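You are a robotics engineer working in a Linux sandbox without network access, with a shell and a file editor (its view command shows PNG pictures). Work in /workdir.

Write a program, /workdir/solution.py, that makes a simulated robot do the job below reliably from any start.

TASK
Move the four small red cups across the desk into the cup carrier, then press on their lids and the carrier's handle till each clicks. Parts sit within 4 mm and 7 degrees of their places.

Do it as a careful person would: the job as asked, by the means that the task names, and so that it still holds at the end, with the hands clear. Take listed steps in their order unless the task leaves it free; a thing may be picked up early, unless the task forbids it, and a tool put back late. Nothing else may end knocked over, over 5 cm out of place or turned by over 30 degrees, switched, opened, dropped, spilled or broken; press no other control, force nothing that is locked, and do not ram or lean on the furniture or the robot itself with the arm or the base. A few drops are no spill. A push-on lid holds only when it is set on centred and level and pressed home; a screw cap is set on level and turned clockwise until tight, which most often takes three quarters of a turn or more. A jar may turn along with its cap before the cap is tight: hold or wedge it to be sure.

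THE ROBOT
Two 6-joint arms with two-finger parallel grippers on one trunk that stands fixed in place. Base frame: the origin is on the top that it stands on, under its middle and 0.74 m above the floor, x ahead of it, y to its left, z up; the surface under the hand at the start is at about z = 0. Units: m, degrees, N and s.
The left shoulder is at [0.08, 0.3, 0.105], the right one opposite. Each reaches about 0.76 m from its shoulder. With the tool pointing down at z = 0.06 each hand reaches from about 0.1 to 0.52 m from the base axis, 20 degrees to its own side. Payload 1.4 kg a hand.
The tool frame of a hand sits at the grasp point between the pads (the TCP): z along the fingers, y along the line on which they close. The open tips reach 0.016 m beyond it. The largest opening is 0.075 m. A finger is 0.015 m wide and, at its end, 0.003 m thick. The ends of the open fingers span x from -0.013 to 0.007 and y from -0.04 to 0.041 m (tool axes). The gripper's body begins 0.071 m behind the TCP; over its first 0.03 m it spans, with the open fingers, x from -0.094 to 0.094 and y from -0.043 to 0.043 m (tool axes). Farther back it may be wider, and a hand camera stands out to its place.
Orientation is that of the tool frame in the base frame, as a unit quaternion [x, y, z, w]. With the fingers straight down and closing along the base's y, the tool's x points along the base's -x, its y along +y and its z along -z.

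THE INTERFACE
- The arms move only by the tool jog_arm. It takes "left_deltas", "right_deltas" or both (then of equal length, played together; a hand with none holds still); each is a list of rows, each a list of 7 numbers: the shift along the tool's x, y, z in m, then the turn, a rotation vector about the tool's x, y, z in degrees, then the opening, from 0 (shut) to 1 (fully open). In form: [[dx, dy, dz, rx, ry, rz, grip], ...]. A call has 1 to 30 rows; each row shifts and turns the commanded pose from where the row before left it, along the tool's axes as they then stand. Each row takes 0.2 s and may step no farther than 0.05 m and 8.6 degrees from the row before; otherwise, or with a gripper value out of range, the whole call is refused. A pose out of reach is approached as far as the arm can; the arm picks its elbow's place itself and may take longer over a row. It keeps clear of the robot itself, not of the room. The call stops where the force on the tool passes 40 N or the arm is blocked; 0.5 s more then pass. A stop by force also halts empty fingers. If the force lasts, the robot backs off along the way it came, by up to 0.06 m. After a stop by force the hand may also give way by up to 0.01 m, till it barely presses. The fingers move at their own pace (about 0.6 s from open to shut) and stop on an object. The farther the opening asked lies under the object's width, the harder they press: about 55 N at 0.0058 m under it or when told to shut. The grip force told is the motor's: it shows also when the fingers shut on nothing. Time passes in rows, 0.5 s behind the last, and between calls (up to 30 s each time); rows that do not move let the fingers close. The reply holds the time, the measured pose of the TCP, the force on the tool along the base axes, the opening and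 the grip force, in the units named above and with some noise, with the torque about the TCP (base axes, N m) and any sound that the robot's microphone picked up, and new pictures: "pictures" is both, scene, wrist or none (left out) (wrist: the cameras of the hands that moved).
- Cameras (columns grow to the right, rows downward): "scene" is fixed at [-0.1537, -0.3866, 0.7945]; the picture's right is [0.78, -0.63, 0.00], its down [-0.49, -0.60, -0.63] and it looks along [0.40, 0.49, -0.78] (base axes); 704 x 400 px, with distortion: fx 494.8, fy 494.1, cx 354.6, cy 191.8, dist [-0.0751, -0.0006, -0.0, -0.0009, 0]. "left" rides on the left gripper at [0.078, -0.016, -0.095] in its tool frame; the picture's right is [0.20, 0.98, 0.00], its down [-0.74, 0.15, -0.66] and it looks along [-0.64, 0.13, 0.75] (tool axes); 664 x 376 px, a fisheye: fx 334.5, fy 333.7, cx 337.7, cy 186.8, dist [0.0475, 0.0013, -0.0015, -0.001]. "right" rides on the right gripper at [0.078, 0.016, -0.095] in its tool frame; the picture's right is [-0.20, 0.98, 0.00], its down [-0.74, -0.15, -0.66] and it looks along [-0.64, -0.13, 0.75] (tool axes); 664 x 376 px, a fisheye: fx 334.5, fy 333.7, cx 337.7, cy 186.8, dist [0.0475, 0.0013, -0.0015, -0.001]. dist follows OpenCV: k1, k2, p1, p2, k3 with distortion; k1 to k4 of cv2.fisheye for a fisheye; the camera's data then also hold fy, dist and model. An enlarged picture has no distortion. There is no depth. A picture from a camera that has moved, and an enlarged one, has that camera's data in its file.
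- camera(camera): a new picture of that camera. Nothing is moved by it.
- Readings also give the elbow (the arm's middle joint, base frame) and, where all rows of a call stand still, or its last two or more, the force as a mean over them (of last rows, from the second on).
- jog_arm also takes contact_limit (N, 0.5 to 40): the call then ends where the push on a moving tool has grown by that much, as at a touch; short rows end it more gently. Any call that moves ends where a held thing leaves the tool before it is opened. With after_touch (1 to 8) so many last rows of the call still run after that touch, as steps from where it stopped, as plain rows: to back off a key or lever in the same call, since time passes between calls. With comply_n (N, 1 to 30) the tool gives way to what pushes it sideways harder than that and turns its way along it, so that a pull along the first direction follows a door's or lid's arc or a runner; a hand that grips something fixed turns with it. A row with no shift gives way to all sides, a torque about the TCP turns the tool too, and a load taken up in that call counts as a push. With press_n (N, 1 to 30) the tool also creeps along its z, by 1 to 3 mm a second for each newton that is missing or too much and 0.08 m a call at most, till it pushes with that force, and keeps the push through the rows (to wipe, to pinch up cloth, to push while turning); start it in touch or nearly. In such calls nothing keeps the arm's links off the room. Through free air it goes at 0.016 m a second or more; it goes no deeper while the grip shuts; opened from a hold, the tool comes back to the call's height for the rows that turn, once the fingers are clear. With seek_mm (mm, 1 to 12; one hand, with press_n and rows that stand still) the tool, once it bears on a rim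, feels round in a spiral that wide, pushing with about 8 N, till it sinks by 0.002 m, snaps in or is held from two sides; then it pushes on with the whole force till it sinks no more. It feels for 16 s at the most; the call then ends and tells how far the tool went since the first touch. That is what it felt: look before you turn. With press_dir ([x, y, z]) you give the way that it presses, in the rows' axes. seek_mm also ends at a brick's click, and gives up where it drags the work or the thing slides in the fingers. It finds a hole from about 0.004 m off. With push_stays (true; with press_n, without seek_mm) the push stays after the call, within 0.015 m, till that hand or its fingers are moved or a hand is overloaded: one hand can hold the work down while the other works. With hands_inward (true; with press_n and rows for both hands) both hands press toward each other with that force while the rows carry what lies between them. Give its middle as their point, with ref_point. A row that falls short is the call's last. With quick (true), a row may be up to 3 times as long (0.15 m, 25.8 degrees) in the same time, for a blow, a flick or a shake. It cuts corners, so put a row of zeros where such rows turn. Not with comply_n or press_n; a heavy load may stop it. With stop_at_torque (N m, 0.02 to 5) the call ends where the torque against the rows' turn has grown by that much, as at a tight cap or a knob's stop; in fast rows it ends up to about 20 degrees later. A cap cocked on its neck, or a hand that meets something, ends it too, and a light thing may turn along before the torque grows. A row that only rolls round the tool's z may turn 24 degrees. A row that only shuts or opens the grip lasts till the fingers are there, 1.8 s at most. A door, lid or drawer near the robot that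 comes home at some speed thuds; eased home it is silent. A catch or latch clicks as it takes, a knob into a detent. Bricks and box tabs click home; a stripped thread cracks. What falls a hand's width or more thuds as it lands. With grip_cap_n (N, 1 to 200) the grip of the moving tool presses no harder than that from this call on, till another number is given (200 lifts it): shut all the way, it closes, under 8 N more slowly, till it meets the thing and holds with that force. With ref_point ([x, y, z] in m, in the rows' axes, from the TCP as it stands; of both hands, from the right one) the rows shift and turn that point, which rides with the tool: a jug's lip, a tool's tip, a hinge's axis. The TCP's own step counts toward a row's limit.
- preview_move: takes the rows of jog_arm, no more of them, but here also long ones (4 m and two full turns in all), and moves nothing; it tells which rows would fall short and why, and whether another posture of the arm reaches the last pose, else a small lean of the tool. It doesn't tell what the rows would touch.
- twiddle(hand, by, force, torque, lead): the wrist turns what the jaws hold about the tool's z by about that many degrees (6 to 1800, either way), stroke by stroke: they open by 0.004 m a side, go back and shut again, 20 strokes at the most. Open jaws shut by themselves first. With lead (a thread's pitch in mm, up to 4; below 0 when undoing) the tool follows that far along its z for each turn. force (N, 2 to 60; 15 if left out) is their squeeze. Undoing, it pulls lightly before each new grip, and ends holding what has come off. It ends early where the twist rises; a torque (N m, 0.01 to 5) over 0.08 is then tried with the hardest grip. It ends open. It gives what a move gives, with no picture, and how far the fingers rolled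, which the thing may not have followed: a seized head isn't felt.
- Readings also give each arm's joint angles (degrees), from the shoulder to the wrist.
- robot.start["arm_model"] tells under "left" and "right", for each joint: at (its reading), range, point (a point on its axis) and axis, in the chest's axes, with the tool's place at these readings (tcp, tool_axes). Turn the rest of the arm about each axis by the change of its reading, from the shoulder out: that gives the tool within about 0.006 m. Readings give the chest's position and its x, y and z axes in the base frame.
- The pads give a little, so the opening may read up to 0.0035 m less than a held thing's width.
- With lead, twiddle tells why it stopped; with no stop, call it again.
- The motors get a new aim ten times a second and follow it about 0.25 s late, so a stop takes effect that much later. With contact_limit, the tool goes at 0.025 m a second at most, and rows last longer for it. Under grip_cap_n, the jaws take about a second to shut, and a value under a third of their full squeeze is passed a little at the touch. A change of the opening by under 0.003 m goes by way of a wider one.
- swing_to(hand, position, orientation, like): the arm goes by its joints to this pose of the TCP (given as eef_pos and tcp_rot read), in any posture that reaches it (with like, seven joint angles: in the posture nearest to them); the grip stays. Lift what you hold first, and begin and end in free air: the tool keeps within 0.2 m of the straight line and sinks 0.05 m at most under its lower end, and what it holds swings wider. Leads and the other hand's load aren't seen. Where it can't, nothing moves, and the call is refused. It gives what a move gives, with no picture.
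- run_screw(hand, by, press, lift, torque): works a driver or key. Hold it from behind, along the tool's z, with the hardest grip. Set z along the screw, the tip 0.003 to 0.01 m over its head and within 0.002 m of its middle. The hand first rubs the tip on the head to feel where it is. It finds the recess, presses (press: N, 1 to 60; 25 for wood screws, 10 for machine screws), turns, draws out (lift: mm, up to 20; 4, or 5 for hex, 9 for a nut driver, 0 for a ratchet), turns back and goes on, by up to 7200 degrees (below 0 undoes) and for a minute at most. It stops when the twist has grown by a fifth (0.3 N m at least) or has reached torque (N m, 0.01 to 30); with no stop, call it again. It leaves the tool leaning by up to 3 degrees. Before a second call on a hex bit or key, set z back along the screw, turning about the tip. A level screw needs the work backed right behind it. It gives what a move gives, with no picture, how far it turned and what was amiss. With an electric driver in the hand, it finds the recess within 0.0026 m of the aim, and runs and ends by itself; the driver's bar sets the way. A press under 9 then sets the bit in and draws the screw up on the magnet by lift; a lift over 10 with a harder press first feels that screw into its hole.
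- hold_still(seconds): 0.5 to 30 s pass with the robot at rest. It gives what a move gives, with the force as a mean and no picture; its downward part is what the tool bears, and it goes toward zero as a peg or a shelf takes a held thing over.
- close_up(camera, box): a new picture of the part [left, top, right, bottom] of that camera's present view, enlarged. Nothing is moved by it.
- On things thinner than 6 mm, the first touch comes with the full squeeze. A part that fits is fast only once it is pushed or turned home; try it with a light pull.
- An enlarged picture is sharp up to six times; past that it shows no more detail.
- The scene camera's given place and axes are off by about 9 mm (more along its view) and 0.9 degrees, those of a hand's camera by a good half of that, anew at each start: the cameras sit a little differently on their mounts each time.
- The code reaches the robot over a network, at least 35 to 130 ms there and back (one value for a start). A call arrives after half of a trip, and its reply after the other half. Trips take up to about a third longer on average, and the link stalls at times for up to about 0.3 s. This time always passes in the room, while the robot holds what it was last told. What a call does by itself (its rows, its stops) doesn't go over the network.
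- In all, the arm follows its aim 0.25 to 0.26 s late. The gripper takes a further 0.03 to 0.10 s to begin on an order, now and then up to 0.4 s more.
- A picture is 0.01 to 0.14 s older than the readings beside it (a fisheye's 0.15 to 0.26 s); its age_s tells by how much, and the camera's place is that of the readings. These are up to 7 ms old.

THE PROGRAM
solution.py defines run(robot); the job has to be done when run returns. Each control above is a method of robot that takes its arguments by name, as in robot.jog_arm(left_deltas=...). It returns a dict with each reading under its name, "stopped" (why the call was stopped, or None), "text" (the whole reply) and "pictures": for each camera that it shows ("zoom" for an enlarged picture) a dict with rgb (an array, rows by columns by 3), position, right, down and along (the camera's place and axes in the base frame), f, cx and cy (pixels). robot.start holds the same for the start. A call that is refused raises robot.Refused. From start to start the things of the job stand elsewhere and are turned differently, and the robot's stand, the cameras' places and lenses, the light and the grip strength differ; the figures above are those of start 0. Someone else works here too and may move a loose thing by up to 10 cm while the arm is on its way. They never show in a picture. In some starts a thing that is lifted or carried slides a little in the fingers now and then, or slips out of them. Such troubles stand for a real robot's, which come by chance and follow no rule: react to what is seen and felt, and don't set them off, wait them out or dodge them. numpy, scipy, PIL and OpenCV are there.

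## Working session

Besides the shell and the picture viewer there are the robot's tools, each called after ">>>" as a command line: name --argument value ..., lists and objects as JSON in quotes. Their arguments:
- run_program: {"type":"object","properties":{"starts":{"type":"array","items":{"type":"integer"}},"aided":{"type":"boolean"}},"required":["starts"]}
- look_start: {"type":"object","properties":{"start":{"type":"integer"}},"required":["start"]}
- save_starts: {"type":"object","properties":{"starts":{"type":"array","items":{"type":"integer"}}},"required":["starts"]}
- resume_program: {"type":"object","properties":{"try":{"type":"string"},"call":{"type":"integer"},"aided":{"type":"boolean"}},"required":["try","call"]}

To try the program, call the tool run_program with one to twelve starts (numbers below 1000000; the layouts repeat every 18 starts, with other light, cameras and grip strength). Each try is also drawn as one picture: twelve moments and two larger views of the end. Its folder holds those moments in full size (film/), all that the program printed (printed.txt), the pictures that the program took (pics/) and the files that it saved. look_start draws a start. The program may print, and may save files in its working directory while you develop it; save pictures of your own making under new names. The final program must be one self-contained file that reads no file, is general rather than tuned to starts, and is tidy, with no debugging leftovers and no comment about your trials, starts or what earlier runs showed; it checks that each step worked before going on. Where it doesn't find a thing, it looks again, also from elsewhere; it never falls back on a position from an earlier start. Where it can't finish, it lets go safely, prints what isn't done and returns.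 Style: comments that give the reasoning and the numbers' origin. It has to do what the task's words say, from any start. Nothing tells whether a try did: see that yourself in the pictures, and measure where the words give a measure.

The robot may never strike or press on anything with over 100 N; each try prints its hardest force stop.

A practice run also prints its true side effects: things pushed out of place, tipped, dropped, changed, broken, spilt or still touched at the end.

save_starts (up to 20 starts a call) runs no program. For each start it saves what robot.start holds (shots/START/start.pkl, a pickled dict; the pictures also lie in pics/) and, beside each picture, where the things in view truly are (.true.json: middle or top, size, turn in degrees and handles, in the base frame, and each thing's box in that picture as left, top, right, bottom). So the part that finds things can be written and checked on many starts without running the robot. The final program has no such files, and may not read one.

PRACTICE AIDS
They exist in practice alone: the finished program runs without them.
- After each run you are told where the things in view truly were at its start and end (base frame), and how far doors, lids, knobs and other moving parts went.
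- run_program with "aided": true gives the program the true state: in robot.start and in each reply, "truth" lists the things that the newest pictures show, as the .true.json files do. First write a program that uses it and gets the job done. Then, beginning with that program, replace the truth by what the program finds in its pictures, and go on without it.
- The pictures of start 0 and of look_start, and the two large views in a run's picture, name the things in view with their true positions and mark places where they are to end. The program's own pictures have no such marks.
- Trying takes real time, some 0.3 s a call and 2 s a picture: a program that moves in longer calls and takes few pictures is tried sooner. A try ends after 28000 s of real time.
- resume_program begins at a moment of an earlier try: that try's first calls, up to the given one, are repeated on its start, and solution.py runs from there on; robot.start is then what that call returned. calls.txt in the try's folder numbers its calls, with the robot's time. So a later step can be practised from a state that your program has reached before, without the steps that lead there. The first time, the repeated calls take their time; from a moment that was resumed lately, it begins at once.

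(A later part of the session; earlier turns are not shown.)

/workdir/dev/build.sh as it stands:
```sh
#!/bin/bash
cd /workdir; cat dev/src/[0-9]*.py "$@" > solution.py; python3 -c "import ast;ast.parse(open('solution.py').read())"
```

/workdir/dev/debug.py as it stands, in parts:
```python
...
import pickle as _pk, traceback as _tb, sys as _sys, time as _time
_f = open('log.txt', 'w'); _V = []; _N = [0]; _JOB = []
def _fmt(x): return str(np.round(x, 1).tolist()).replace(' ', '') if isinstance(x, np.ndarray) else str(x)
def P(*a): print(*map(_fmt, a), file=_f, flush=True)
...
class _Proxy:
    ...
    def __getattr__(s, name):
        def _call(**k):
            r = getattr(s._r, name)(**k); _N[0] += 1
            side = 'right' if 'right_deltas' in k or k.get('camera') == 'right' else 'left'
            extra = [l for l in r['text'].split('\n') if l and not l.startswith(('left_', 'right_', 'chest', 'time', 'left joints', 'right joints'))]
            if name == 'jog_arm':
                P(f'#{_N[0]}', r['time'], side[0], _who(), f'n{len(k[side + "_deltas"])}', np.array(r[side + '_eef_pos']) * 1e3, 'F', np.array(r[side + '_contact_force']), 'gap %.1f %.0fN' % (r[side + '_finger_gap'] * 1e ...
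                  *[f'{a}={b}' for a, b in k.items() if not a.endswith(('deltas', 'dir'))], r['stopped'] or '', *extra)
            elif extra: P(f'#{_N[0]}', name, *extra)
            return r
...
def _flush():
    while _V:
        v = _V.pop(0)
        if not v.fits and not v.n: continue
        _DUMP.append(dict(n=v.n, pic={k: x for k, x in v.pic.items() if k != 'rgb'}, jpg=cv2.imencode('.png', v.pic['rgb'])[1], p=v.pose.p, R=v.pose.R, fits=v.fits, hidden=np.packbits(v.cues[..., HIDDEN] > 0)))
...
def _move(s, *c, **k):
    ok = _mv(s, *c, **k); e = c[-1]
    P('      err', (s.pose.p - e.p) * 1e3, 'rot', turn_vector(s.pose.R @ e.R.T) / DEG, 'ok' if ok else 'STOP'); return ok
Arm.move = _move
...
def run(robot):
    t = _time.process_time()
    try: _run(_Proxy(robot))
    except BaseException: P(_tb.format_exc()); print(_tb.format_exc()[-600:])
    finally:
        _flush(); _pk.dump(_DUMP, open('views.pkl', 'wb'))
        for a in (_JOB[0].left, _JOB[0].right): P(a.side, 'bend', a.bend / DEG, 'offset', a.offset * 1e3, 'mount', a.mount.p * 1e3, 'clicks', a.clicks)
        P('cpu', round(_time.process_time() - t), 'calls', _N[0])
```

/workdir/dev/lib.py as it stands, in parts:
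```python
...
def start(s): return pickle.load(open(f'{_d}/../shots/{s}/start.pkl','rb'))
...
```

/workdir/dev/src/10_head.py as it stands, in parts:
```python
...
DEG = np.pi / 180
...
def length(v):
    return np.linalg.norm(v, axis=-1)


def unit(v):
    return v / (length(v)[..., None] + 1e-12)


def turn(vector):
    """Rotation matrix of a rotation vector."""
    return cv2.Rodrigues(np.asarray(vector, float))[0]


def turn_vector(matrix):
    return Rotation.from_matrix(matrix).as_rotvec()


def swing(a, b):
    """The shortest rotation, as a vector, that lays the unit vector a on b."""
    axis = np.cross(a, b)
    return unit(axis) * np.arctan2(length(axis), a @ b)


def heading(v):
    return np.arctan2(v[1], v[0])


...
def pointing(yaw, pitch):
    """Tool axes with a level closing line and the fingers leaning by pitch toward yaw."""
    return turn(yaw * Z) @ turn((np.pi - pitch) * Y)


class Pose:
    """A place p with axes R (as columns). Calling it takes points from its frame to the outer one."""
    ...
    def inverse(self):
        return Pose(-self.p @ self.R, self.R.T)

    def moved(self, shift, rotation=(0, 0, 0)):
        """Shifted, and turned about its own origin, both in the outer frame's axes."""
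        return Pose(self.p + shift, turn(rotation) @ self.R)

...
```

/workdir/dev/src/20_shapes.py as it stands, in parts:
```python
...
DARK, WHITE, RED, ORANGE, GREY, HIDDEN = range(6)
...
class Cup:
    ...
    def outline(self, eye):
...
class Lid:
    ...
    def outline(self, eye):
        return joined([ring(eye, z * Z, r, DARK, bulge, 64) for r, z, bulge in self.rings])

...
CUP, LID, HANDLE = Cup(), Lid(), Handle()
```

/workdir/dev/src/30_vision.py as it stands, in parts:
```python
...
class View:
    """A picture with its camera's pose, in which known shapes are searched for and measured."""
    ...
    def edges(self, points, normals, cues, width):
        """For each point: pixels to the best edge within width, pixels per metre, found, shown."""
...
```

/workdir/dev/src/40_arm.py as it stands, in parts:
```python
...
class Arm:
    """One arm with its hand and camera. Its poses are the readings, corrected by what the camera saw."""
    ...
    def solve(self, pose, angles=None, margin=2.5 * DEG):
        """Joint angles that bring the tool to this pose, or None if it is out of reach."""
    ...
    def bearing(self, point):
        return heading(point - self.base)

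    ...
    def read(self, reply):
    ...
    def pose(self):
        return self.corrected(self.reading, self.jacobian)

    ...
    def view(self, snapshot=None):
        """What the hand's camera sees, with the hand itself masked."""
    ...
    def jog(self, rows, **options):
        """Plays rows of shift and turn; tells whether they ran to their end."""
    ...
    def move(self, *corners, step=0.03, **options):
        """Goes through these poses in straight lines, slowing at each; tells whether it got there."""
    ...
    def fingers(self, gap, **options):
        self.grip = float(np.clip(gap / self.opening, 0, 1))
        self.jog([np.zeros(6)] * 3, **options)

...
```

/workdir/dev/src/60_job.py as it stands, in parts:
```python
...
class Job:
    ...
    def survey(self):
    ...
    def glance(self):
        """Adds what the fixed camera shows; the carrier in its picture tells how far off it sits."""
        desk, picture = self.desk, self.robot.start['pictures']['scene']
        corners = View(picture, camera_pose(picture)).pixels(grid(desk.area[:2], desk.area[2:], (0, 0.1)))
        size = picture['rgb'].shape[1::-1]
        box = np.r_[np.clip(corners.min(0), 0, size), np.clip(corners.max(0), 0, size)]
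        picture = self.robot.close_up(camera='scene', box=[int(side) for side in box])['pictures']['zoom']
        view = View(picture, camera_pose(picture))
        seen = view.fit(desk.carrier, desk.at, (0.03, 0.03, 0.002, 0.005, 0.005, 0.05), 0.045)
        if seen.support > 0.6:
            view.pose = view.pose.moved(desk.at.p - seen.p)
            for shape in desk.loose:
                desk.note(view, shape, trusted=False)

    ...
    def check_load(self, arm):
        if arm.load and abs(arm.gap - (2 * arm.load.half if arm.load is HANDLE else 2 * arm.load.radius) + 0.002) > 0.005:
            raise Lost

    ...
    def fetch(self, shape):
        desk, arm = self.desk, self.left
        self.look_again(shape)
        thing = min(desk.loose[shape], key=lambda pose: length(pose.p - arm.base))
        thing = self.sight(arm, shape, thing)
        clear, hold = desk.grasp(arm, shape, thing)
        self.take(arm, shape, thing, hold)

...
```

View /workdir/dev/a.png

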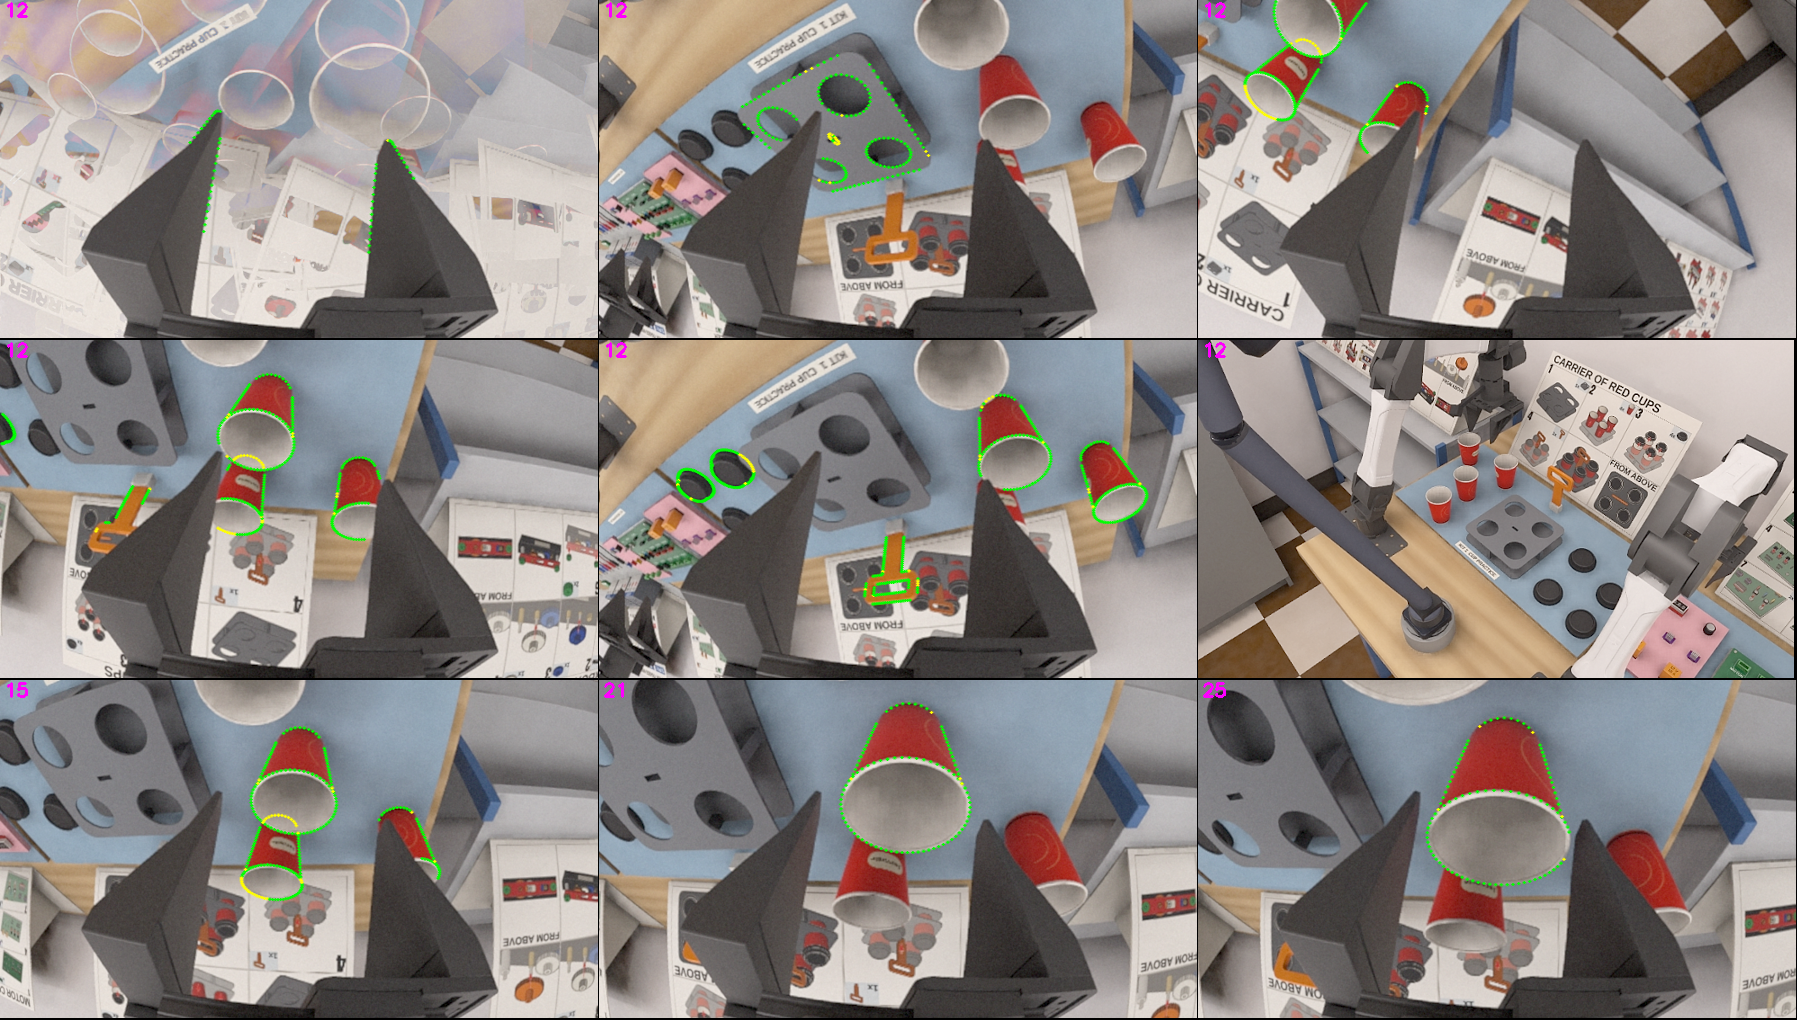

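```bash
cd /workdir/dev; python3 - <<'EOF'
s=open('debug.py').read()
s=s.replace("_N[0] += 1\n","_N[0] += 1; _CALLS.append((name, k, {a: b for a, b in r.items() if a != 'pictures'}))\n")
s=s.replace("_JOB = []","_JOB = []; _CALLS = []")
s=s.replace("_flush(); _pk.dump(_DUMP, open('views.pkl', 'wb'))","_flush(); _pk.dump(_DUMP, open('views.pkl', 'wb')); _pk.dump(({a: b for a, b in robot.start.items() if a != 'pictures'}, _CALLS), open('calls.pkl', 'wb'))")
s=s.replace("            elif extra: P(f'#{_N[0]}', name, *extra)","            elif name not in ('camera', 'close_up'): P(f'#{_N[0]}', name, *extra)")
s=s.replace("    P('      err',","    _f.seek(_f.tell() - 1); P(' err',").replace("'ok' if ok else 'STOP'","'' if ok else 'STOP'")
s=s.replace("print(_tb.format_exc()[-600:])","print(_tb.format_exc().splitlines()[-1])").replace("P(_tb.format_exc());","P(*[l.strip() for l in _tb.format_exc().splitlines() if not l.startswith('    ')][-5:]);")
open('debug.py','w').write(s)
s=open('src/60_job.py').read()
s=s.replace("+ 0.002) > 0.005:","+ 0.004) > 0.009:")
s=s.replace("(0.03, 0.03, 0.002, 0.005, 0.005, 0.05), 0.045)\n        if seen.support > 0.6:\n            view.pose = view.pose.moved(desk.at.p - seen.p)","(0.02, 0.02, 0.015, 0.012, 0.012, 0.02), 0.045)\n        if seen.support > 0.55:\n            view.pose = desk.at @ seen.inverse() @ view.pose")
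open('src/60_job.py','w').write(s)
EOF
./build.sh dev/debug.py
```

```text
(no output)
```

>>> run_program --starts '[13]'

```text
start 13: the program ran to its end; ended at 73 s after 55 calls; force stops 0; side effects: none; picture: runs/011_start13/film.png
truly, at the start (base frame, m): small red cup middle [0.38, 0.321, 0.048], turned 8.0 degrees; small red cup middle [0.388, 0.192, 0.048], turned -120.0 degrees; small red cup middle [0.287, 0.224, 0.048], turned 90.0 degrees; small red cup middle [0.195, 0.21, 0.048], turned 85.0 degrees; small black lid middle [0.34, -0.1, 0.018], turned -90.0 degrees; small black lid middle [0.312, -0.198, 0.018], turned -113.0 degrees; small black lid middle [0.225, -0.103, 0.018], turned -90.0 degrees; small black lid middle [0.218, -0.196, 0.018], turned -90.0 degrees; carrier handle middle [0.415, 0.045, 0.071], turned -90.0 degrees; display module middle [0.38, -0.305, 0.022], turned -90.0 degrees; encoder knob middle [0.38, -0.38, 0.028], turned -90.0 degrees; driver module middle [0.31, -0.281, 0.024], turned -90.0 degrees; driver module middle [0.31, -0.334, 0.024], turned -90.0 degrees; driver module middle [0.31, -0.387, 0.024], turned -90.0 degrees; plug-in relay middle [0.24, -0.3, 0.033], turned -90.0 degrees; plug-in relay middle [0.24, -0.375, 0.033], turned -90.0 degrees
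truly, at the end (base frame, m): small red cup middle [0.38, 0.321, 0.048], turned 8.0 degrees; small red cup middle [0.388, 0.192, 0.048], turned -120.0 degrees; small red cup middle [0.287, 0.224, 0.048], turned 90.0 degrees; small red cup middle [0.327, -0.008, 0.071], turned 61.0 degrees; small black lid middle [0.34, -0.1, 0.018], turned -90.0 degrees; small black lid middle [0.312, -0.198, 0.018], turned -113.0 degrees; small black lid middle [0.225, -0.103, 0.018], turned -90.0 degrees; small black lid middle [0.218, -0.196, 0.018], turned -90.0 degrees; carrier handle middle [0.415, 0.045, 0.071], turned -90.0 degrees; cup carrier middle [0.275, 0.045, 0.029], turned -90.0 degrees; cup practice board middle [0.31, 0.06, 0.015], turned -90.0 degrees; plug-in relay middle [0.24, -0.375, 0.033], turned -90.0 degrees; driver module middle [0.31, -0.387, 0.024], turned -90.0 degrees; plug-in relay middle [0.24, -0.3, 0.033], turned -90.0 degrees; driver module middle [0.31, -0.334, 0.024], turned -90.0 degrees; encoder knob middle [0.38, -0.38, 0.028], turned -90.0 degrees
<run_path>.Failed: the carrier is not where it was
```

```bash
cd /workdir; f=$(ls -d runs/* | tail -1); wc -l $f/log.txt; grep -E "glance" $f/log.txt | cut -c1-150;  grep -A32 -m1 "fingers<take" $f/log.txt | cut -c1-170; tail -4 $f/log.txt
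```

```text
83 runs/011_start13/log.txt
   v13 glance<survey Carrier [259.6,46.4,-11.1] d [-19.4,-1.9,-21.1] tilt [-0.1,0.9] yaw 90.0 sup 1.00 seen 1.00 sd [1.9,1.7,2.8]
   v13 find<note<glance Cup [392.3,191.4,12.5] d [0.3,-0.6,2.5] tilt [0.5,-0.4] yaw -0.0 sup 0.93 seen 1.00 sd [3.4,3.2,4.2]
   v13 find<note<glance Cup [200.2,213.3,13.8] d [-3.8,-2.7,3.8] tilt [0.4,0.0] yaw 0.0 sup 0.91 seen 1.00 sd [2.3,3.4,4.3]
   v13 find<note<glance Cup [293.3,226.7,11.1] d [-2.7,2.7,1.1] tilt [0.6,0.0] yaw 0.0 sup 0.76 seen 1.00 sd [3.1,3.8,4.9]
   v13 find<note<glance Handle [418.4,45.3,9.9] d [-1.6,-2.7,-0.1] tilt [-0.7,1.3] yaw 88.0 sup 0.90 seen 1.00 sd [5.0,3.6,5.4]
#29 46.2 l fingers<take<fetch n3 [197.7,216.8,78.0] F [-3.0,0.7,-0.1] gap 50.0 9N grip_cap_n=12 
#30 47.4 l take<fetch n3 [198.0,216.6,78.1] F [-2.1,0.1,-0.4] gap 49.6 9N 
#31 49.0 l move<take<fetch n5 [196.5,218.4,105.3] F [-0.7,-0.6,-3.6] gap 49.6 10N  err [-1.5,1.8,2.2] rot [-0.4,-0.5,0.1] 
   v32 inspect<take<fetch Cup [201.1,218.5,38.6] d [1.0,2.7,0.8] tilt [-1.2,-0.9] yaw 0.0 sup 0.48 seen 0.63 sd [0.6,0.3,0.5]
#33 52.8 l move<go<put_cup n15 [317.3,3.5,138.7] F [-6.6,8.4,-5.2] gap 49.6 9N  err [-0.3,-1.1,0.4] rot [0.0,0.2,0.1] 
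   v34 inspect<put_cup Cup [323.8,-0.4,67.6] d [3.0,-4.5,-4.6] tilt [-0.3,-0.2] yaw -17.4 sup 0.52 seen 0.62 sd [0.5,0.2,0.6]
   v34 track<put_cup Carrier [280.3,49.4,12.9] d [1.3,1.1,2.9] tilt [-0.0,-0.1] yaw 88.6 sup 0.98 seen 0.25 sd [0.4,0.3,0.6]
#35 54.2 l move<settle<put_cup n3 [316.0,9.8,124.3] F [7.2,-8.2,2.8] gap 49.6 9N  err [-0.1,0.0,-4.7] rot [0.5,0.5,-0.1] 
#36 55.4 l move<settle<put_cup n3 [316.4,9.5,130.1] F [-1.0,1.3,-3.6] gap 49.6 9N  err [0.3,-0.3,1.1] rot [-0.3,-0.2,0.2] 
#37 56.4 l move<settle<put_cup n2 [316.1,10.3,131.1] F [-4.5,5.8,-3.3] gap 49.6 9N  err [-0.0,0.5,2.1] rot [0.0,-0.0,0.3] 
   v38 inspect<put_cup Cup [323.1,5.8,60.2] d [0.7,-1.0,0.5] tilt [-0.7,-0.8] yaw -17.2 sup 0.59 seen 0.62 sd [0.5,0.3,0.5]
   v38 track<put_cup Carrier [282.4,49.9,11.8] d [2.1,0.4,-1.1] tilt [0.0,-0.2] yaw 89.0 sup 1.00 seen 0.30 sd [0.3,0.2,0.4]
#39 57.8 l move<settle<put_cup n3 [317.1,9.4,125.5] F [-7.3,7.5,-4.0] gap 49.6 9N  err [-1.2,-0.9,2.0] rot [-0.2,-0.2,-0.3] 
#40 58.8 l move<settle<put_cup n2 [319.4,9.6,123.2] F [-0.4,-0.1,3.0] gap 49.6 9N  err [1.1,-0.7,-0.3] rot [-0.3,-0.2,-0.1] 
#41 59.8 l move<settle<put_cup n2 [317.1,9.6,124.0] F [-6.4,9.4,-5.1] gap 49.6 10N  err [-1.2,-0.7,0.5] rot [0.3,0.3,-0.3] 
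   v42 inspect<put_cup Cup [322.9,6.5,53.1] d [0.1,-0.2,-0.2] tilt [0.2,0.1] yaw -17.5 sup 0.55 seen 0.62 sd [0.5,0.3,0.5]
   v42 track<put_cup Carrier [280.8,49.1,12.6] d [-1.7,-0.7,0.8] tilt [0.1,-0.4] yaw 88.9 sup 0.95 seen 0.29 sd [0.3,0.2,0.4]
#43 61.0 l move<settle<put_cup n2 [317.1,9.3,119.8] F [6.1,-6.7,3.1] gap 49.6 9N  err [0.9,-0.1,-4.7] rot [0.0,0.2,0.2] 
#44 62.2 l move<settle<put_cup n3 [315.8,9.1,126.0] F [0.4,-0.3,-3.0] gap 49.6 9N  err [-0.4,-0.3,1.5] rot [0.0,0.2,-0.1] 
#45 63.2 l move<settle<put_cup n2 [315.6,9.0,120.9] F [5.0,-6.8,2.5] gap 49.6 9N  err [-0.6,-0.4,-3.6] rot [0.2,0.3,-0.0] 
   v46 inspect<put_cup Cup [321.8,6.2,50.4] d [-0.2,0.3,0.8] tilt [0.3,-0.3] yaw -17.6 sup 0.58 seen 0.62 sd [0.5,0.3,0.5]
   v46 track<put_cup Carrier [281.6,48.5,12.0] d [0.8,-0.7,-0.6] tilt [0.0,-0.5] yaw 88.9 sup 1.00 seen 0.25 sd [0.3,0.2,0.4]
#47 64.4 l move<settle<put_cup n2 [317.2,7.1,125.3] F [-4.0,5.9,-4.0] gap 49.6 9N  err [0.0,-1.3,2.0] rot [-0.3,-0.1,0.0] 
#48 65.4 l move<settle<put_cup n2 [318.5,8.9,125.0] F [5.5,-7.7,3.9] gap 49.6 9N  err [1.3,0.5,1.7] rot [-0.2,-0.1,0.3] 
#49 66.4 l move<settle<put_cup n2 [317.0,9.0,122.5] F [5.7,-6.3,2.4] gap 49.6 9N  err [-0.2,0.6,-0.8] rot [0.3,-0.1,-0.0] 
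#50 68.4 l move<put_cup n7 [333.1,-7.0,105.1] F [5.3,-6.5,6.6] gap 49.6 8N  err [15.7,-15.5,16.3] rot [-4.7,-4.3,-0.1] 
   v51 inspect<put_cup Cup [343.1,-16.3,33.8] d [-1.7,-0.0,-2.5] tilt [-4.9,-5.2] yaw -17.7 sup 0.16 seen 0.65 sd [2.2,0.7,1.3]
   v51 track<put_cup Carrier [281.0,50.8,11.4] d [-0.6,2.3,-0.6] tilt [-0.0,-0.1] yaw 88.8 sup 0.89 seen 0.25 sd [0.4,0.4,0.7]
#52 70.0 l fingers<release<put_cup n3 [321.8,5.7,96.9] F [0.3,-0.4,0.1] gap 63.6 0N 
#53 71.6 l move<put_cup n5 [319.3,9.2,133.4] F [-5.8,7.4,-4.4] gap 63.6 0N  err [-2.5,3.5,-3.5] rot [1.3,1.1,-0.2] 
#54 72.8 l fingers<put_cup n3 [318.8,9.1,132.9] F [-6.4,7.6,-4.3] gap 74.8 0N 
   v55 track<put_cup Carrier [281.9,48.8,11.3] d [0.9,-2.0,-0.1] tilt [-0.3,-0.0] yaw 89.2 sup 0.41 seen 0.51 sd [0.5,0.3,0.6]
File "solution.py", line 969, in run File "solution.py", line 961, in run File "solution.py", line 919, in put_cup File "solution.py", line 896, in track <run_path>.Faile
File "solution.py", line 969, in run File "solution.py", line 961, in run File "solution.py", line 919, in put_cup File "solution.py", line 896, in track <run_path>.Failed: the carrier is not where it was
left bend [-1.2,-1.3,0.2] offset [0.0,0.0,3.4] mount [76.4,-15.8,-94.8] clicks 0
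right bend [0.0,0.0,0.0] offset [0.0,0.0,0.0] mount [77.5,16.5,-94.9] clicks 0
cpu 15 calls 55
```

```bash
cd /workdir; python3 dev/show.py 11 1.3 2 32 46 51 55
```

```text
(no output)
```

View /workdir/dev/a.png

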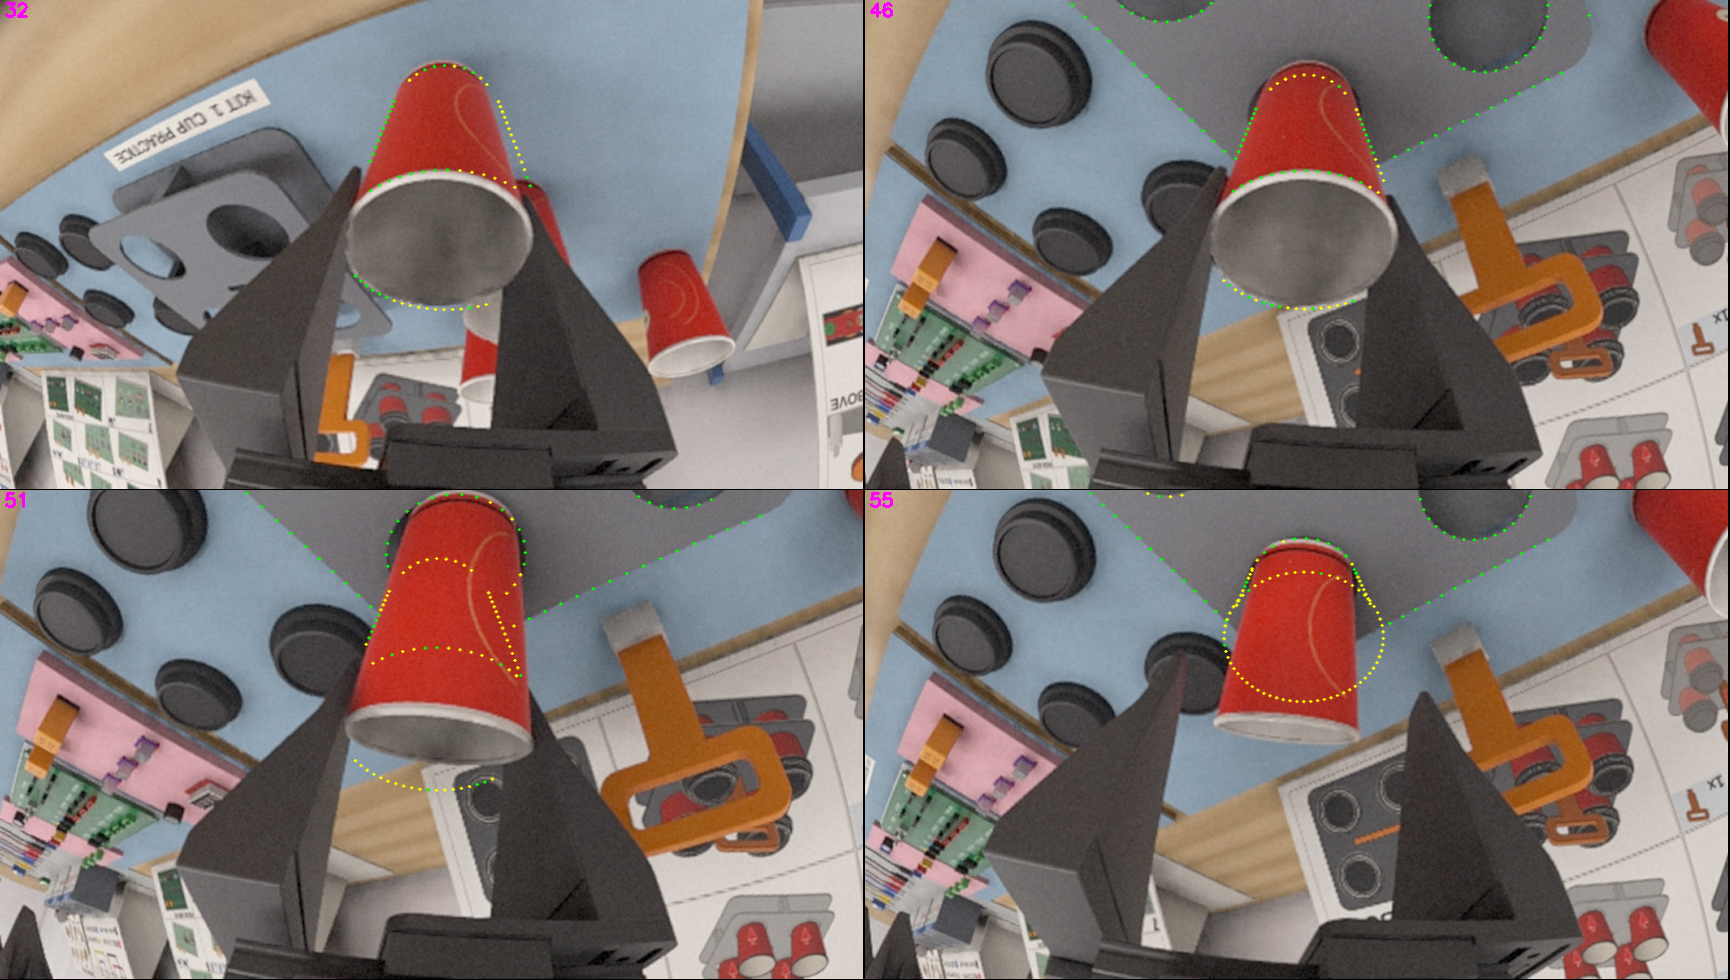

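```bash
cd /workdir/dev; cat >> lib.py <<'EOF'
def rundir(n): return glob.glob(f'{_d}/../runs/{n:03d}_*')[0]
def views(n):
    out={}
    for v in pickle.load(open(rundir(n)+'/views.pkl','rb')):
        V=View(dict(v['pic'],rgb=cv2.imdecode(v['jpg'],1)),Pose(v['p'],v['R'])); V.mask=np.unpackbits(v['hidden'])[:V.rgb[...,0].size].reshape(V.rgb.shape[:2])
        V.fits=[(f[0],Pose(f[1],f[2]),Pose(f[5],f[6])) for f in v['fits']]; out[v['n']]=V
    return out
def calls(n): return pickle.load(open(rundir(n)+'/calls.pkl','rb'))
class Rob:
    def __init__(s,n): s.start=dict(calls(n)[0],pictures=start(0)['pictures'])
EOF
cat > t4.py <<'EOF'
from lib import *
import sys
np.set_printoptions(precision=2,suppress=True,linewidth=200)
n=int(sys.argv[1]); st,C=calls(n); A=Arm(Rob(n),'left'); cmd=A.reading; prev=A.reading; pc=cmd; D=[]
for i,(name,k,r) in enumerate(C):
    if name!='jog_arm' or 'left_deltas' not in k: continue
    for row in k['left_deltas']: cmd=cmd@Pose(row[:3],turn(np.array(row[3:6])*DEG))
    A.read(r)
    if r['stopped'] or 'press_n' in k: break
    def dq(a,b): return np.linalg.solve(A.jacobian,np.r_[a.p-b.p,turn_vector(a.R@b.R.T)])/DEG
    D.append((dq(A.reading,prev),dq(cmd,A.reading)))
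    if len(sys.argv)>2: print(i+1,len(k['left_deltas']),' '.join(f'{a:6.2f}|{b:5.2f}' for a,b in zip(*D[-1])))
    prev=A.reading
EOF
python3 t4.py 11 v
```

```text
1 5   0.15|-0.13  -8.09|-1.02  -5.76|-0.52   6.39| 0.44  -0.01|-0.33   0.07|-0.05
4 9 -35.08|-0.59 -27.84|-0.63  18.46| 0.91   6.15| 0.24  -2.44| 0.21 -14.83|-0.94
5 1  -0.05|-0.54   0.05|-0.68  -0.03| 0.95   0.09| 0.14   0.00| 0.21  -0.17|-0.77
7 10  27.77| 0.32   5.67| 0.37  -3.30|-0.83  -2.29|-0.72  -0.69| 0.64  -3.11| 0.30
8 1  -0.03| 0.35   0.02| 0.35  -0.04|-0.79   0.02|-0.74  -0.01| 0.65  -0.03| 0.34
10 10  29.38| 0.44   5.19| 0.44  -3.65|-1.08  -1.71|-0.43   0.47| 0.63   0.85| 0.74
11 1   0.03| 0.41  -0.09| 0.53   0.04|-1.11  -0.05|-0.38   0.05| 0.58   0.03| 0.71
14 8 -10.11|-0.18 -14.84| 0.54  12.27| 0.68   3.78|-0.76   1.14|-0.43  -2.40|-0.58
16 6  -0.49|-0.27   9.23|-0.74   0.94| 0.81 -10.81|-0.82  -0.10|-0.40  -0.16|-0.69
18 5   0.10|-0.60   1.70| 0.35   4.80| 0.72  -5.37|-0.64   0.13|-0.69  -0.11|-0.74
19 2  -0.42|-0.65  -1.37|-0.84  -0.03| 0.70   0.30| 0.56  -0.07|-0.83  -0.10|-0.83
20 2  -0.16|-0.48   1.36| 0.25  -0.04| 0.69  -0.48|-0.55  -0.41|-0.53  -0.23|-0.64
22 4   0.57|-0.10  -1.05|-0.80   4.56| 0.98  -4.29|-0.77   0.21| 0.10   0.43| 0.29
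23 2  -0.44|-0.61   1.49| 0.19   0.49| 0.81  -0.58|-0.43  -0.12| 0.31  -0.16|-0.74
24 2   0.12|-0.04  -1.80|-0.62  -0.05|-1.03   0.54| 0.80   0.05| 0.45  -0.05|-0.73
26 2   0.02| 0.13   1.41| 0.63  -0.28|-0.86  -0.28|-0.47  -0.00| 0.71   0.17| 0.34
27 2   0.34|-0.05  -1.15|-0.58   0.27| 0.77   0.37| 0.67   0.69| 0.36   0.28| 0.10
28 2  -0.23|-0.57   1.74| 0.08  -0.08|-0.93  -0.48|-0.51  -0.05|-0.53  -0.32|-0.83
29 3  -0.01|-0.56   0.00| 0.09  -0.13|-0.79  -0.19|-0.32  -0.26|-0.27   0.01|-0.82
30 3   0.00|-0.56   0.09| 0.00  -0.07|-0.71  -0.01|-0.31   0.00|-0.27   0.00|-0.83
31 5  -0.30|-0.28  -1.10|-0.59  -5.56|-0.91   6.03| 0.70  -0.09|-0.20  -0.19|-0.64
33 15   7.46| 0.31  75.49| 0.90 -126.21|-0.58  52.03| 0.46  -1.02| 0.38  -9.89| 0.25
35 3  -0.40|-0.21  -0.97|-1.38   4.88| 0.70  -2.91|-0.76  -0.03| 0.44  -0.63|-0.44
36 3  -0.05|-0.17  -0.79|-1.20  -0.18|-1.00  -0.05| 0.75  -0.01| 0.48   0.29| 0.40
37 2  -0.00|-0.13   0.19| 0.63  -0.50|-0.56   0.62| 0.28   0.11| 0.42   0.05|-0.80
39 3   0.07|-0.34   0.97| 1.05  -0.15|-0.84  -0.10| 0.37   0.16| 0.30  -0.28|-0.66
40 2  -0.30|-0.27   0.10| 1.18   0.36| 0.60  -0.63|-0.51  -0.07| 0.37  -0.09|-0.52
41 2   0.26| 0.13   0.53| 0.79  -0.94|-0.42   1.19| 0.21   0.03| 0.41   0.07| 0.55
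43 2   0.09| 0.34  -0.27|-0.97   1.38| 0.12  -1.26|-0.26   0.22| 0.49   0.33| 0.48
44 3   0.18| 0.32   0.08|-1.16  -1.55|-0.94   1.46| 0.56   0.01| 0.60  -0.12|-0.49
45 2   0.03| 0.26   0.10|-1.44   1.04| 0.34  -0.88|-0.53   0.01| 0.69   0.08|-0.55
47 2  -0.02| 0.25   0.11| 0.57  -1.23|-1.31   0.45| 0.95  -0.07| 0.74  -0.08|-0.51
48 2  -0.28|-0.14  -0.10|-1.21   0.23| 0.75  -0.09|-0.62   0.09| 0.75  -0.02|-0.60
49 2   0.31| 0.36   0.08|-1.24   0.50| 0.61  -0.17|-0.62   0.33| 0.44  -0.06|-0.63
50 7  -0.29|-0.09  -1.65|-0.12   6.66| 2.53 -11.56| 2.70  -0.20|-0.36  -0.42|-0.30
52 3   0.05|-0.13   0.02|-0.07   2.00| 0.76   2.06| 0.34   0.01|-0.35   0.08|-0.39
53 5  -0.04|-0.10   2.78| 1.35 -12.67|-1.21  11.53| 0.75  -0.02|-0.32  -0.21|-0.20
54 3   0.04|-0.14   0.34| 1.02  -0.39|-0.82   0.41| 0.34  -0.04|-0.29   0.05|-0.25
```

```bash
cd /workdir/dev; cat > t5.py <<'EOF'
from lib import *
from scipy.optimize import least_squares
np.set_printoptions(precision=2,suppress=True,linewidth=200)
V=views(11); st,C=calls(11)
# free cups: refine rim, wall and foot; held cups: squash
def pts(v,pose,s,ydir,ang):
    eye=pose.inverse()(v.pose.p); yd=pose.R.T@ydir; yd=unit(yd*(1,1,0)); xd=np.cross(yd,Z)
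    c=Cup(); c.rim,c.foot,c.flare=s[0],s[1],s[2]
    P,N,K=c.outline(eye); P=P[:64+32]; N=N[:96]
    zf=s[3]; P[64:96,:2]*=(c.foot+c.flare*zf)/0.0194; P[64:96,2]=zf
    cosine=(c.foot+c.flare*eye[2])/length(eye[:2]); W=[];WN=[]
    for a in heading(eye)+np.array([-1,1])*np.arccos(cosine):
        out=turn(a*Z)@X
        for z in np.linspace(.006,.066,16): W.append((c.foot+c.flare*z)*out+z*Z); WN.append(unit(out-c.flare*Z))
    P=np.vstack([P,W]); N=np.vstack([N,WN]); h=P[:,2:]/0.075
    P=P+(P@yd)[:,None]*yd*(s[4]*h+s[5]*(1-h))+(P@xd)[:,None]*xd*(s[6]*h+s[7]*(1-h))
    return pose(P),N@pose.R.T,np.r_[[WHITE]*64,[RED]*64]
def go(ns,s0,sig):
    s=np.array(s0); sig=np.array(sig); poses=[[f for f in V[n].fits if f[0]=='Cup'][0][1] for n in ns]; yd=[unit(V[n].pose.R@np.array([.98,.15,.13])) for n in ns]
    for W in (8,6,4,3,2,2):
        obs=[]
        for n,p,y in zip(ns,poses,yd):
            v=V[n]; P,N,K=pts(v,p,s,y,0); off,sc,found,shown=v.edges(P,N,K,W); eye=p.inverse()(v.pose.p)
            ok=found&shown; ok[64:96]&=(p.inverse()(P)[64:96,:2]@unit(eye[:2])>0.01)
            obs.append((P+N*(off/sc)[:,None],N,sc,ok))
        def res(x):
            o=[(s+x[:8]*sig-s0)/sig*0.3]
            for i,(M,N,sc,ok) in enumerate(obs):
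                d=x[8+5*i:13+5*i]; P=pts(V[ns[i]],poses[i].moved(d[:3]*1e-3,np.r_[d[3:],0]*DEG),s+x[:8]*sig,yd[i],0)[0]
                o.append(np.arctan(((P-M)*N).sum(1)*sc/(W/3))*W/3*ok)
            return np.concatenate(o)
        r=least_squares(res,np.zeros(8+5*len(ns)),max_nfev=6,diff_step=None); x=r.x; s=s+x[:8]*sig
        poses=[p.moved(x[8+5*i:11+5*i]*1e-3,np.r_[x[11+5*i:13+5*i],0]*DEG) for i,p in enumerate(poses)]
    print(s*1e3,'rms',np.sqrt(2*r.cost/sum(o[3].sum() for o in obs)))
    for n,p in zip(ns,poses): print('  ',n,p.p*1e3,swing(Z,p.R[:,2])[:2]/DEG)
    return s
ns=[n for n in V if 14<n<29 and V[n].fits]
s=go(ns,[.02845,.02065,.1034,.002,0,0,0,0],[1e-7,.001,.01,.002,1e-7,1e-7,1e-7,1e-7])
go([32,34,38,42,46],np.r_[s[:4],-.05,-.03,0,0],[1e-7]*4+[.1,.1,.1,1e-7])
go([32,34,38,42,46],np.r_[s[:4],-.05,0,0,0],[1e-7]*4+[.1,1e-7,.1,1e-7])
EOF
python3 t5.py
```

```text
[ 28.45  20.65 104.81   2.26   0.     0.     0.     0.  ] rms 0.18669878951739008
   15 [200.86 215.21  10.54] [ 0.13 -0.25]
   17 [202.78 214.17  10.58] [-0.   -0.44]
   21 [200.32 215.36  10.37] [0.2 0. ]
   25 [200.17 215.46  10.29] [ 0.3  -0.09]
[ 28.45  20.65 104.81   2.26 -43.99 -62.18 154.09   0.  ] rms 0.3517623428381889
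   32 [201.88 216.4   33.15] [1.33 2.79]
   34 [320.62   2.11  67.08] [3.54 2.98]
   38 [319.02   9.5   59.32] [3.91 3.08]
   42 [318.77  10.36  52.53] [4.98 3.88]
   46 [317.97   9.72  49.04] [5.13 3.63]
[ 28.45  20.65 104.81   2.26   3.32  -0.   278.35   0.  ] rms 0.39152185163673625
   32 [205.17 215.74  29.12] [2.61 4.38]
   34 [323.45   0.39  63.05] [5.08 4.13]
   38 [321.91   7.81  55.33] [5.43 4.18]
   42 [321.59   8.74  48.34] [6.52 5.03]
   46 [320.72   8.16  44.84] [6.71 4.84]
```

```bash
cd /workdir/dev; cat > x1.py <<'EOF'


def _exp(self):
    self.survey(); arm=self.left; rng=np.random.default_rng(0)
    for p in ((0.2,0.25,0.15),(0.26,0.08,0.13),(0.33,-0.04,0.11)):
        p=np.array(p); T=Pose(p,pointing(arm.bearing(p),12*DEG)); self.go(arm,T)
        for n in (1,3,6):
            for k in range(10):
                sgn=rng.choice([-1,1],6); e=arm.solve(T)-arm.solve(arm.pose); sgn=np.where(np.abs(e)>0.5*DEG,np.sign(e),sgn)
                new=sgn*arm.slack*[1,0.6+(length(p-arm.base)-0.2)*2,1,1,1.4,1]; d=new-arm.lead+sgn*rng.uniform(0.1,0.4,6)*DEG; arm.lead=new
                w=(arm.jacobian@d).reshape(2,3)@arm.reading.R/n
                arm.jog([np.r_[w[0],w[1]/DEG]]*n+[np.zeros(6)])
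    self.grip_force[CUP]=2
    try: self.fetch(CUP)
    except Lost: pass
    for f in (3,4,6,9,3):
        arm.fingers(0,grip_cap_n=f); arm.jog([np.zeros(6)]*5); arm.view()
    arm.move(arm.pose.moved(-0.024*Z)); arm.fingers(0.075); arm.move(arm.pose.moved(0.03*Z)); arm.view()
Job.run=_exp
EOF
./build.sh dev/x1.py dev/debug.py
```

```text
(no output)
```

>>> run_program --starts '[13]'

```text
start 13: the program ran to its end; ended at 207 s after 143 calls; force stops 0; side effects: none; picture: runs/012_start13/film.png
truly, at the start (base frame, m): small red cup middle [0.38, 0.321, 0.048], turned 8.0 degrees; small red cup middle [0.388, 0.192, 0.048], turned -120.0 degrees; small red cup middle [0.287, 0.224, 0.048], turned 90.0 degrees; small red cup middle [0.195, 0.21, 0.048], turned 85.0 degrees; small black lid middle [0.34, -0.1, 0.018], turned -90.0 degrees; small black lid middle [0.312, -0.198, 0.018], turned -113.0 degrees; small black lid middle [0.225, -0.103, 0.018], turned -90.0 degrees; small black lid middle [0.218, -0.196, 0.018], turned -90.0 degrees; carrier handle middle [0.415, 0.045, 0.071], turned -90.0 degrees; display module middle [0.38, -0.305, 0.022], turned -90.0 degrees; encoder knob middle [0.38, -0.38, 0.028], turned -90.0 degrees; driver module middle [0.31, -0.281, 0.024], turned -90.0 degrees; driver module middle [0.31, -0.334, 0.024], turned -90.0 degrees; driver module middle [0.31, -0.387, 0.024], turned -90.0 degrees; plug-in relay middle [0.24, -0.3, 0.033], turned -90.0 degrees; plug-in relay middle [0.24, -0.375, 0.033], turned -90.0 degrees
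truly, at the end (base frame, m): small red cup middle [0.38, 0.321, 0.048], turned 8.0 degrees; small red cup middle [0.388, 0.192, 0.048], turned -120.0 degrees; small red cup middle [0.287, 0.224, 0.048], turned 90.0 degrees; small red cup middle [0.189, 0.213, 0.048], turned 85.0 degrees; small black lid middle [0.34, -0.1, 0.018], turned -90.0 degrees; small black lid middle [0.312, -0.198, 0.018], turned -113.0 degrees; small black lid middle [0.225, -0.103, 0.018], turned -90.0 degrees; small black lid middle [0.218, -0.196, 0.018], turned -90.0 degrees; carrier handle middle [0.415, 0.045, 0.071], turned -90.0 degrees; plug-in relay middle [0.24, -0.375, 0.033], turned -90.0 degrees; driver module middle [0.31, -0.387, 0.024], turned -90.0 degrees; plug-in relay middle [0.24, -0.3, 0.033], turned -90.0 degrees; driver module middle [0.31, -0.334, 0.024], turned -90.0 degrees; encoder knob middle [0.38, -0.38, 0.028], turned -90.0 degrees; driver module middle [0.31, -0.281, 0.024], turned -90.0 degrees; cup carrier middle [0.275, 0.045, 0.029], turned -90.0 degrees
```

```bash
cd /workdir; f=$(ls -d runs/* | tail -1); grep -B2 -A22 -m1 "fingers<take" $f/log.txt | cut -c1-150; cd dev; cat > t6.py <<'EOF'
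import sys; sys.argv=['',"12"]
exec(open('t4.py').read())
idx=[i for i,(name,k,r) in enumerate(C) if name=='jog_arm' and 'left_deltas' in k]
D=np.array(D); first=[j for j,i in enumerate(idx) if i>12][0]
for ps in range(3):
    for ni,n in enumerate((1,3,6)):
        a=first+ps*31+1+ni*10; d=D[a:a+10]; o=f'p{ps} n{n}'
        for j in range(6):
            up=d[d[:,0,j]>0.06,1,j]; dn=d[d[:,0,j]<-0.06,1,j]
            f=lambda x:(f'{x.mean():5.2f}~{x.std():.2f}' if len(x) else '     -    ')
            o+=f' |{f(dn)} {f(up)}'
        print(o)
EOF
python3 t6.py
```

```text
#119 181.9 l move<settle<take n2 [195.6,217.3,77.4] F [2.2,0.7,1.9] gap 75.2 0N  err [0.1,-0.0,-2.9] rot [0.5,0.8,0.0] 
#120 182.9 l move<settle<take n2 [195.3,217.4,83.5] F [0.5,1.9,-3.6] gap 75.2 0N  err [-0.2,0.1,3.2] rot [-0.6,-0.7,0.2] 
#121 185.2 l fingers<take<fetch n3 [194.4,217.8,84.0] F [0.4,0.8,0.8] gap 52.8 4N grip_cap_n=2 
#122 186.4 l take<fetch n3 [194.5,217.7,84.1] F [1.2,0.8,0.9] gap 52.8 4N 
#123 188.0 l move<take<fetch n5 [195.4,217.3,108.6] F [0.0,1.8,-4.0] gap 52.8 5N  err [0.9,-0.4,-0.5] rot [-0.1,-0.2,0.1] 
   v124 inspect<take<fetch Cup [205.0,213.1,33.4] d [5.6,-3.0,-2.5] tilt [-0.8,-1.3] yaw 0.0 sup 0.61 seen 0.70 sd [0.5,0.2,0.5]
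#125 189.4 l fingers n3 [195.3,217.3,108.7] F [-0.2,2.6,-3.8] gap 52.8 5N grip_cap_n=3 
#126 191.0 l  n5 [195.4,217.2,108.9] F [-0.6,2.2,-3.6] gap 52.8 5N 
#128 192.4 l fingers n3 [195.4,217.2,109.0] F [-0.1,2.2,-3.0] gap 52.8 5N grip_cap_n=4 
#129 194.0 l  n5 [195.5,217.1,109.1] F [0.0,2.5,-3.7] gap 52.8 5N 
#131 195.3 l fingers n3 [195.6,217.1,109.1] F [0.0,2.6,-3.6] gap 52.8 5N grip_cap_n=6 
#132 196.9 l  n5 [195.7,217.0,109.2] F [-0.6,1.3,-3.9] gap 52.8 5N 
#134 198.2 l fingers n3 [195.7,217.0,109.3] F [1.2,0.6,-2.9] gap 51.2 8N grip_cap_n=9 
#135 199.8 l  n5 [195.8,217.0,109.4] F [-0.1,1.2,-2.5] gap 51.2 8N 
#137 201.1 l fingers n3 [195.9,216.9,109.5] F [-0.5,1.6,-3.3] gap 51.6 6N grip_cap_n=3 
#138 202.7 l  n5 [195.9,216.9,109.6] F [1.8,0.5,-2.7] gap 52.0 7N 
#140 204.0 l move n3 [190.6,219.5,84.2] F [0.3,-0.6,5.9] gap 52.0 6N  err [-5.3,2.1,-1.1] rot [1.1,1.8,0.2] 
#141 205.4 l fingers n3 [194.9,216.8,81.7] F [-0.3,0.6,3.1] gap 75.2 0N 
#142 206.6 l move n3 [196.1,216.7,115.6] F [-0.6,1.0,-2.5] gap 75.2 0N  err [1.2,-0.1,3.9] rot [-0.6,-1.0,0.1] 
left bend [-1.1,-1.2,0.2] offset [0.0,0.0,4.0] mount [76.4,-15.8,-94.8] clicks 0
right bend [0.0,0.0,0.0] offset [0.0,0.0,0.0] mount [77.5,16.5,-94.9] clicks 0
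cpu 13 calls 143
p0 n1 |-0.66~0.09 -0.01~0.03 |-0.41~0.09  0.26~0.22 |-0.87~0.15  0.69~0.08 |-0.62~0.13  0.52~0.10 |-0.49~0.04  0.54~0.15 |-0.85~0.05  0.22~0.12
p0 n3 |-0.34~0.14  0.03~0.11 |-0.43~0.12  0.40~0.16 |-0.94~0.07  0.72~0.20 |-0.67~0.10  0.63~0.08 |-0.36~0.04  0.50~0.08 |-0.55~0.25  0.27~0.18
p0 n6 |-0.51~0.10 -0.05~0.19 |-0.58~0.20  0.20~0.17 |-0.81~0.18  0.74~0.25 |-0.64~0.11  0.48~0.13 |-0.51~0.05  0.40~0.09 |-0.50~0.43  0.24~0.11
p1 n1 |-0.48~0.15  0.06~0.19 |-1.07~0.06  0.24~0.60 |-0.54~0.21  0.96~0.20 |-0.75~0.08  0.46~0.22 |-0.04~0.54  0.34~0.05 |-0.70~0.18  0.49~0.14
p1 n3 |-0.46~0.09  0.05~0.07 |-1.35~0.04  0.38~0.03 |-0.50~0.04  0.92~0.15 |-0.72~0.12  0.34~0.12 |-0.48~0.14  0.43~0.10 |-0.68~0.03  0.56~0.12
p1 n6 |-0.49~0.06  0.00~0.09 |-1.10~0.07 -0.17~0.88 |-0.33~0.10  0.97~0.11 |-0.70~0.08  0.53~0.15 |-0.50~0.02  0.36~0.09 |-0.70~0.07  0.33~0.00
p2 n1 |-0.40~0.07  0.03~0.08 |-1.65~0.19  0.71~0.26 | 0.09~0.70  1.11~0.92 |-0.81~0.28 -0.18~0.37 |-0.63~0.08  0.41~0.11 |-0.55~0.05  0.50~0.09
p2 n3 |-0.37~0.06  0.12~0.07 |-1.77~0.17 -1.38~1.06 | 1.00~0.33  1.53~0.34 |-1.11~0.40 -0.02~0.15 |-0.44~0.20  0.54~0.12 |-0.57~0.08  0.52~0.00
p2 n6 |-0.46~0.05  0.09~0.05 |-1.67~0.15  0.06~0.80 | 0.19~0.25  1.33~0.47 |-0.93~0.27  0.20~0.17 |-0.67~0.03  0.33~0.12 |-0.69~0.12  0.43~0.11
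```

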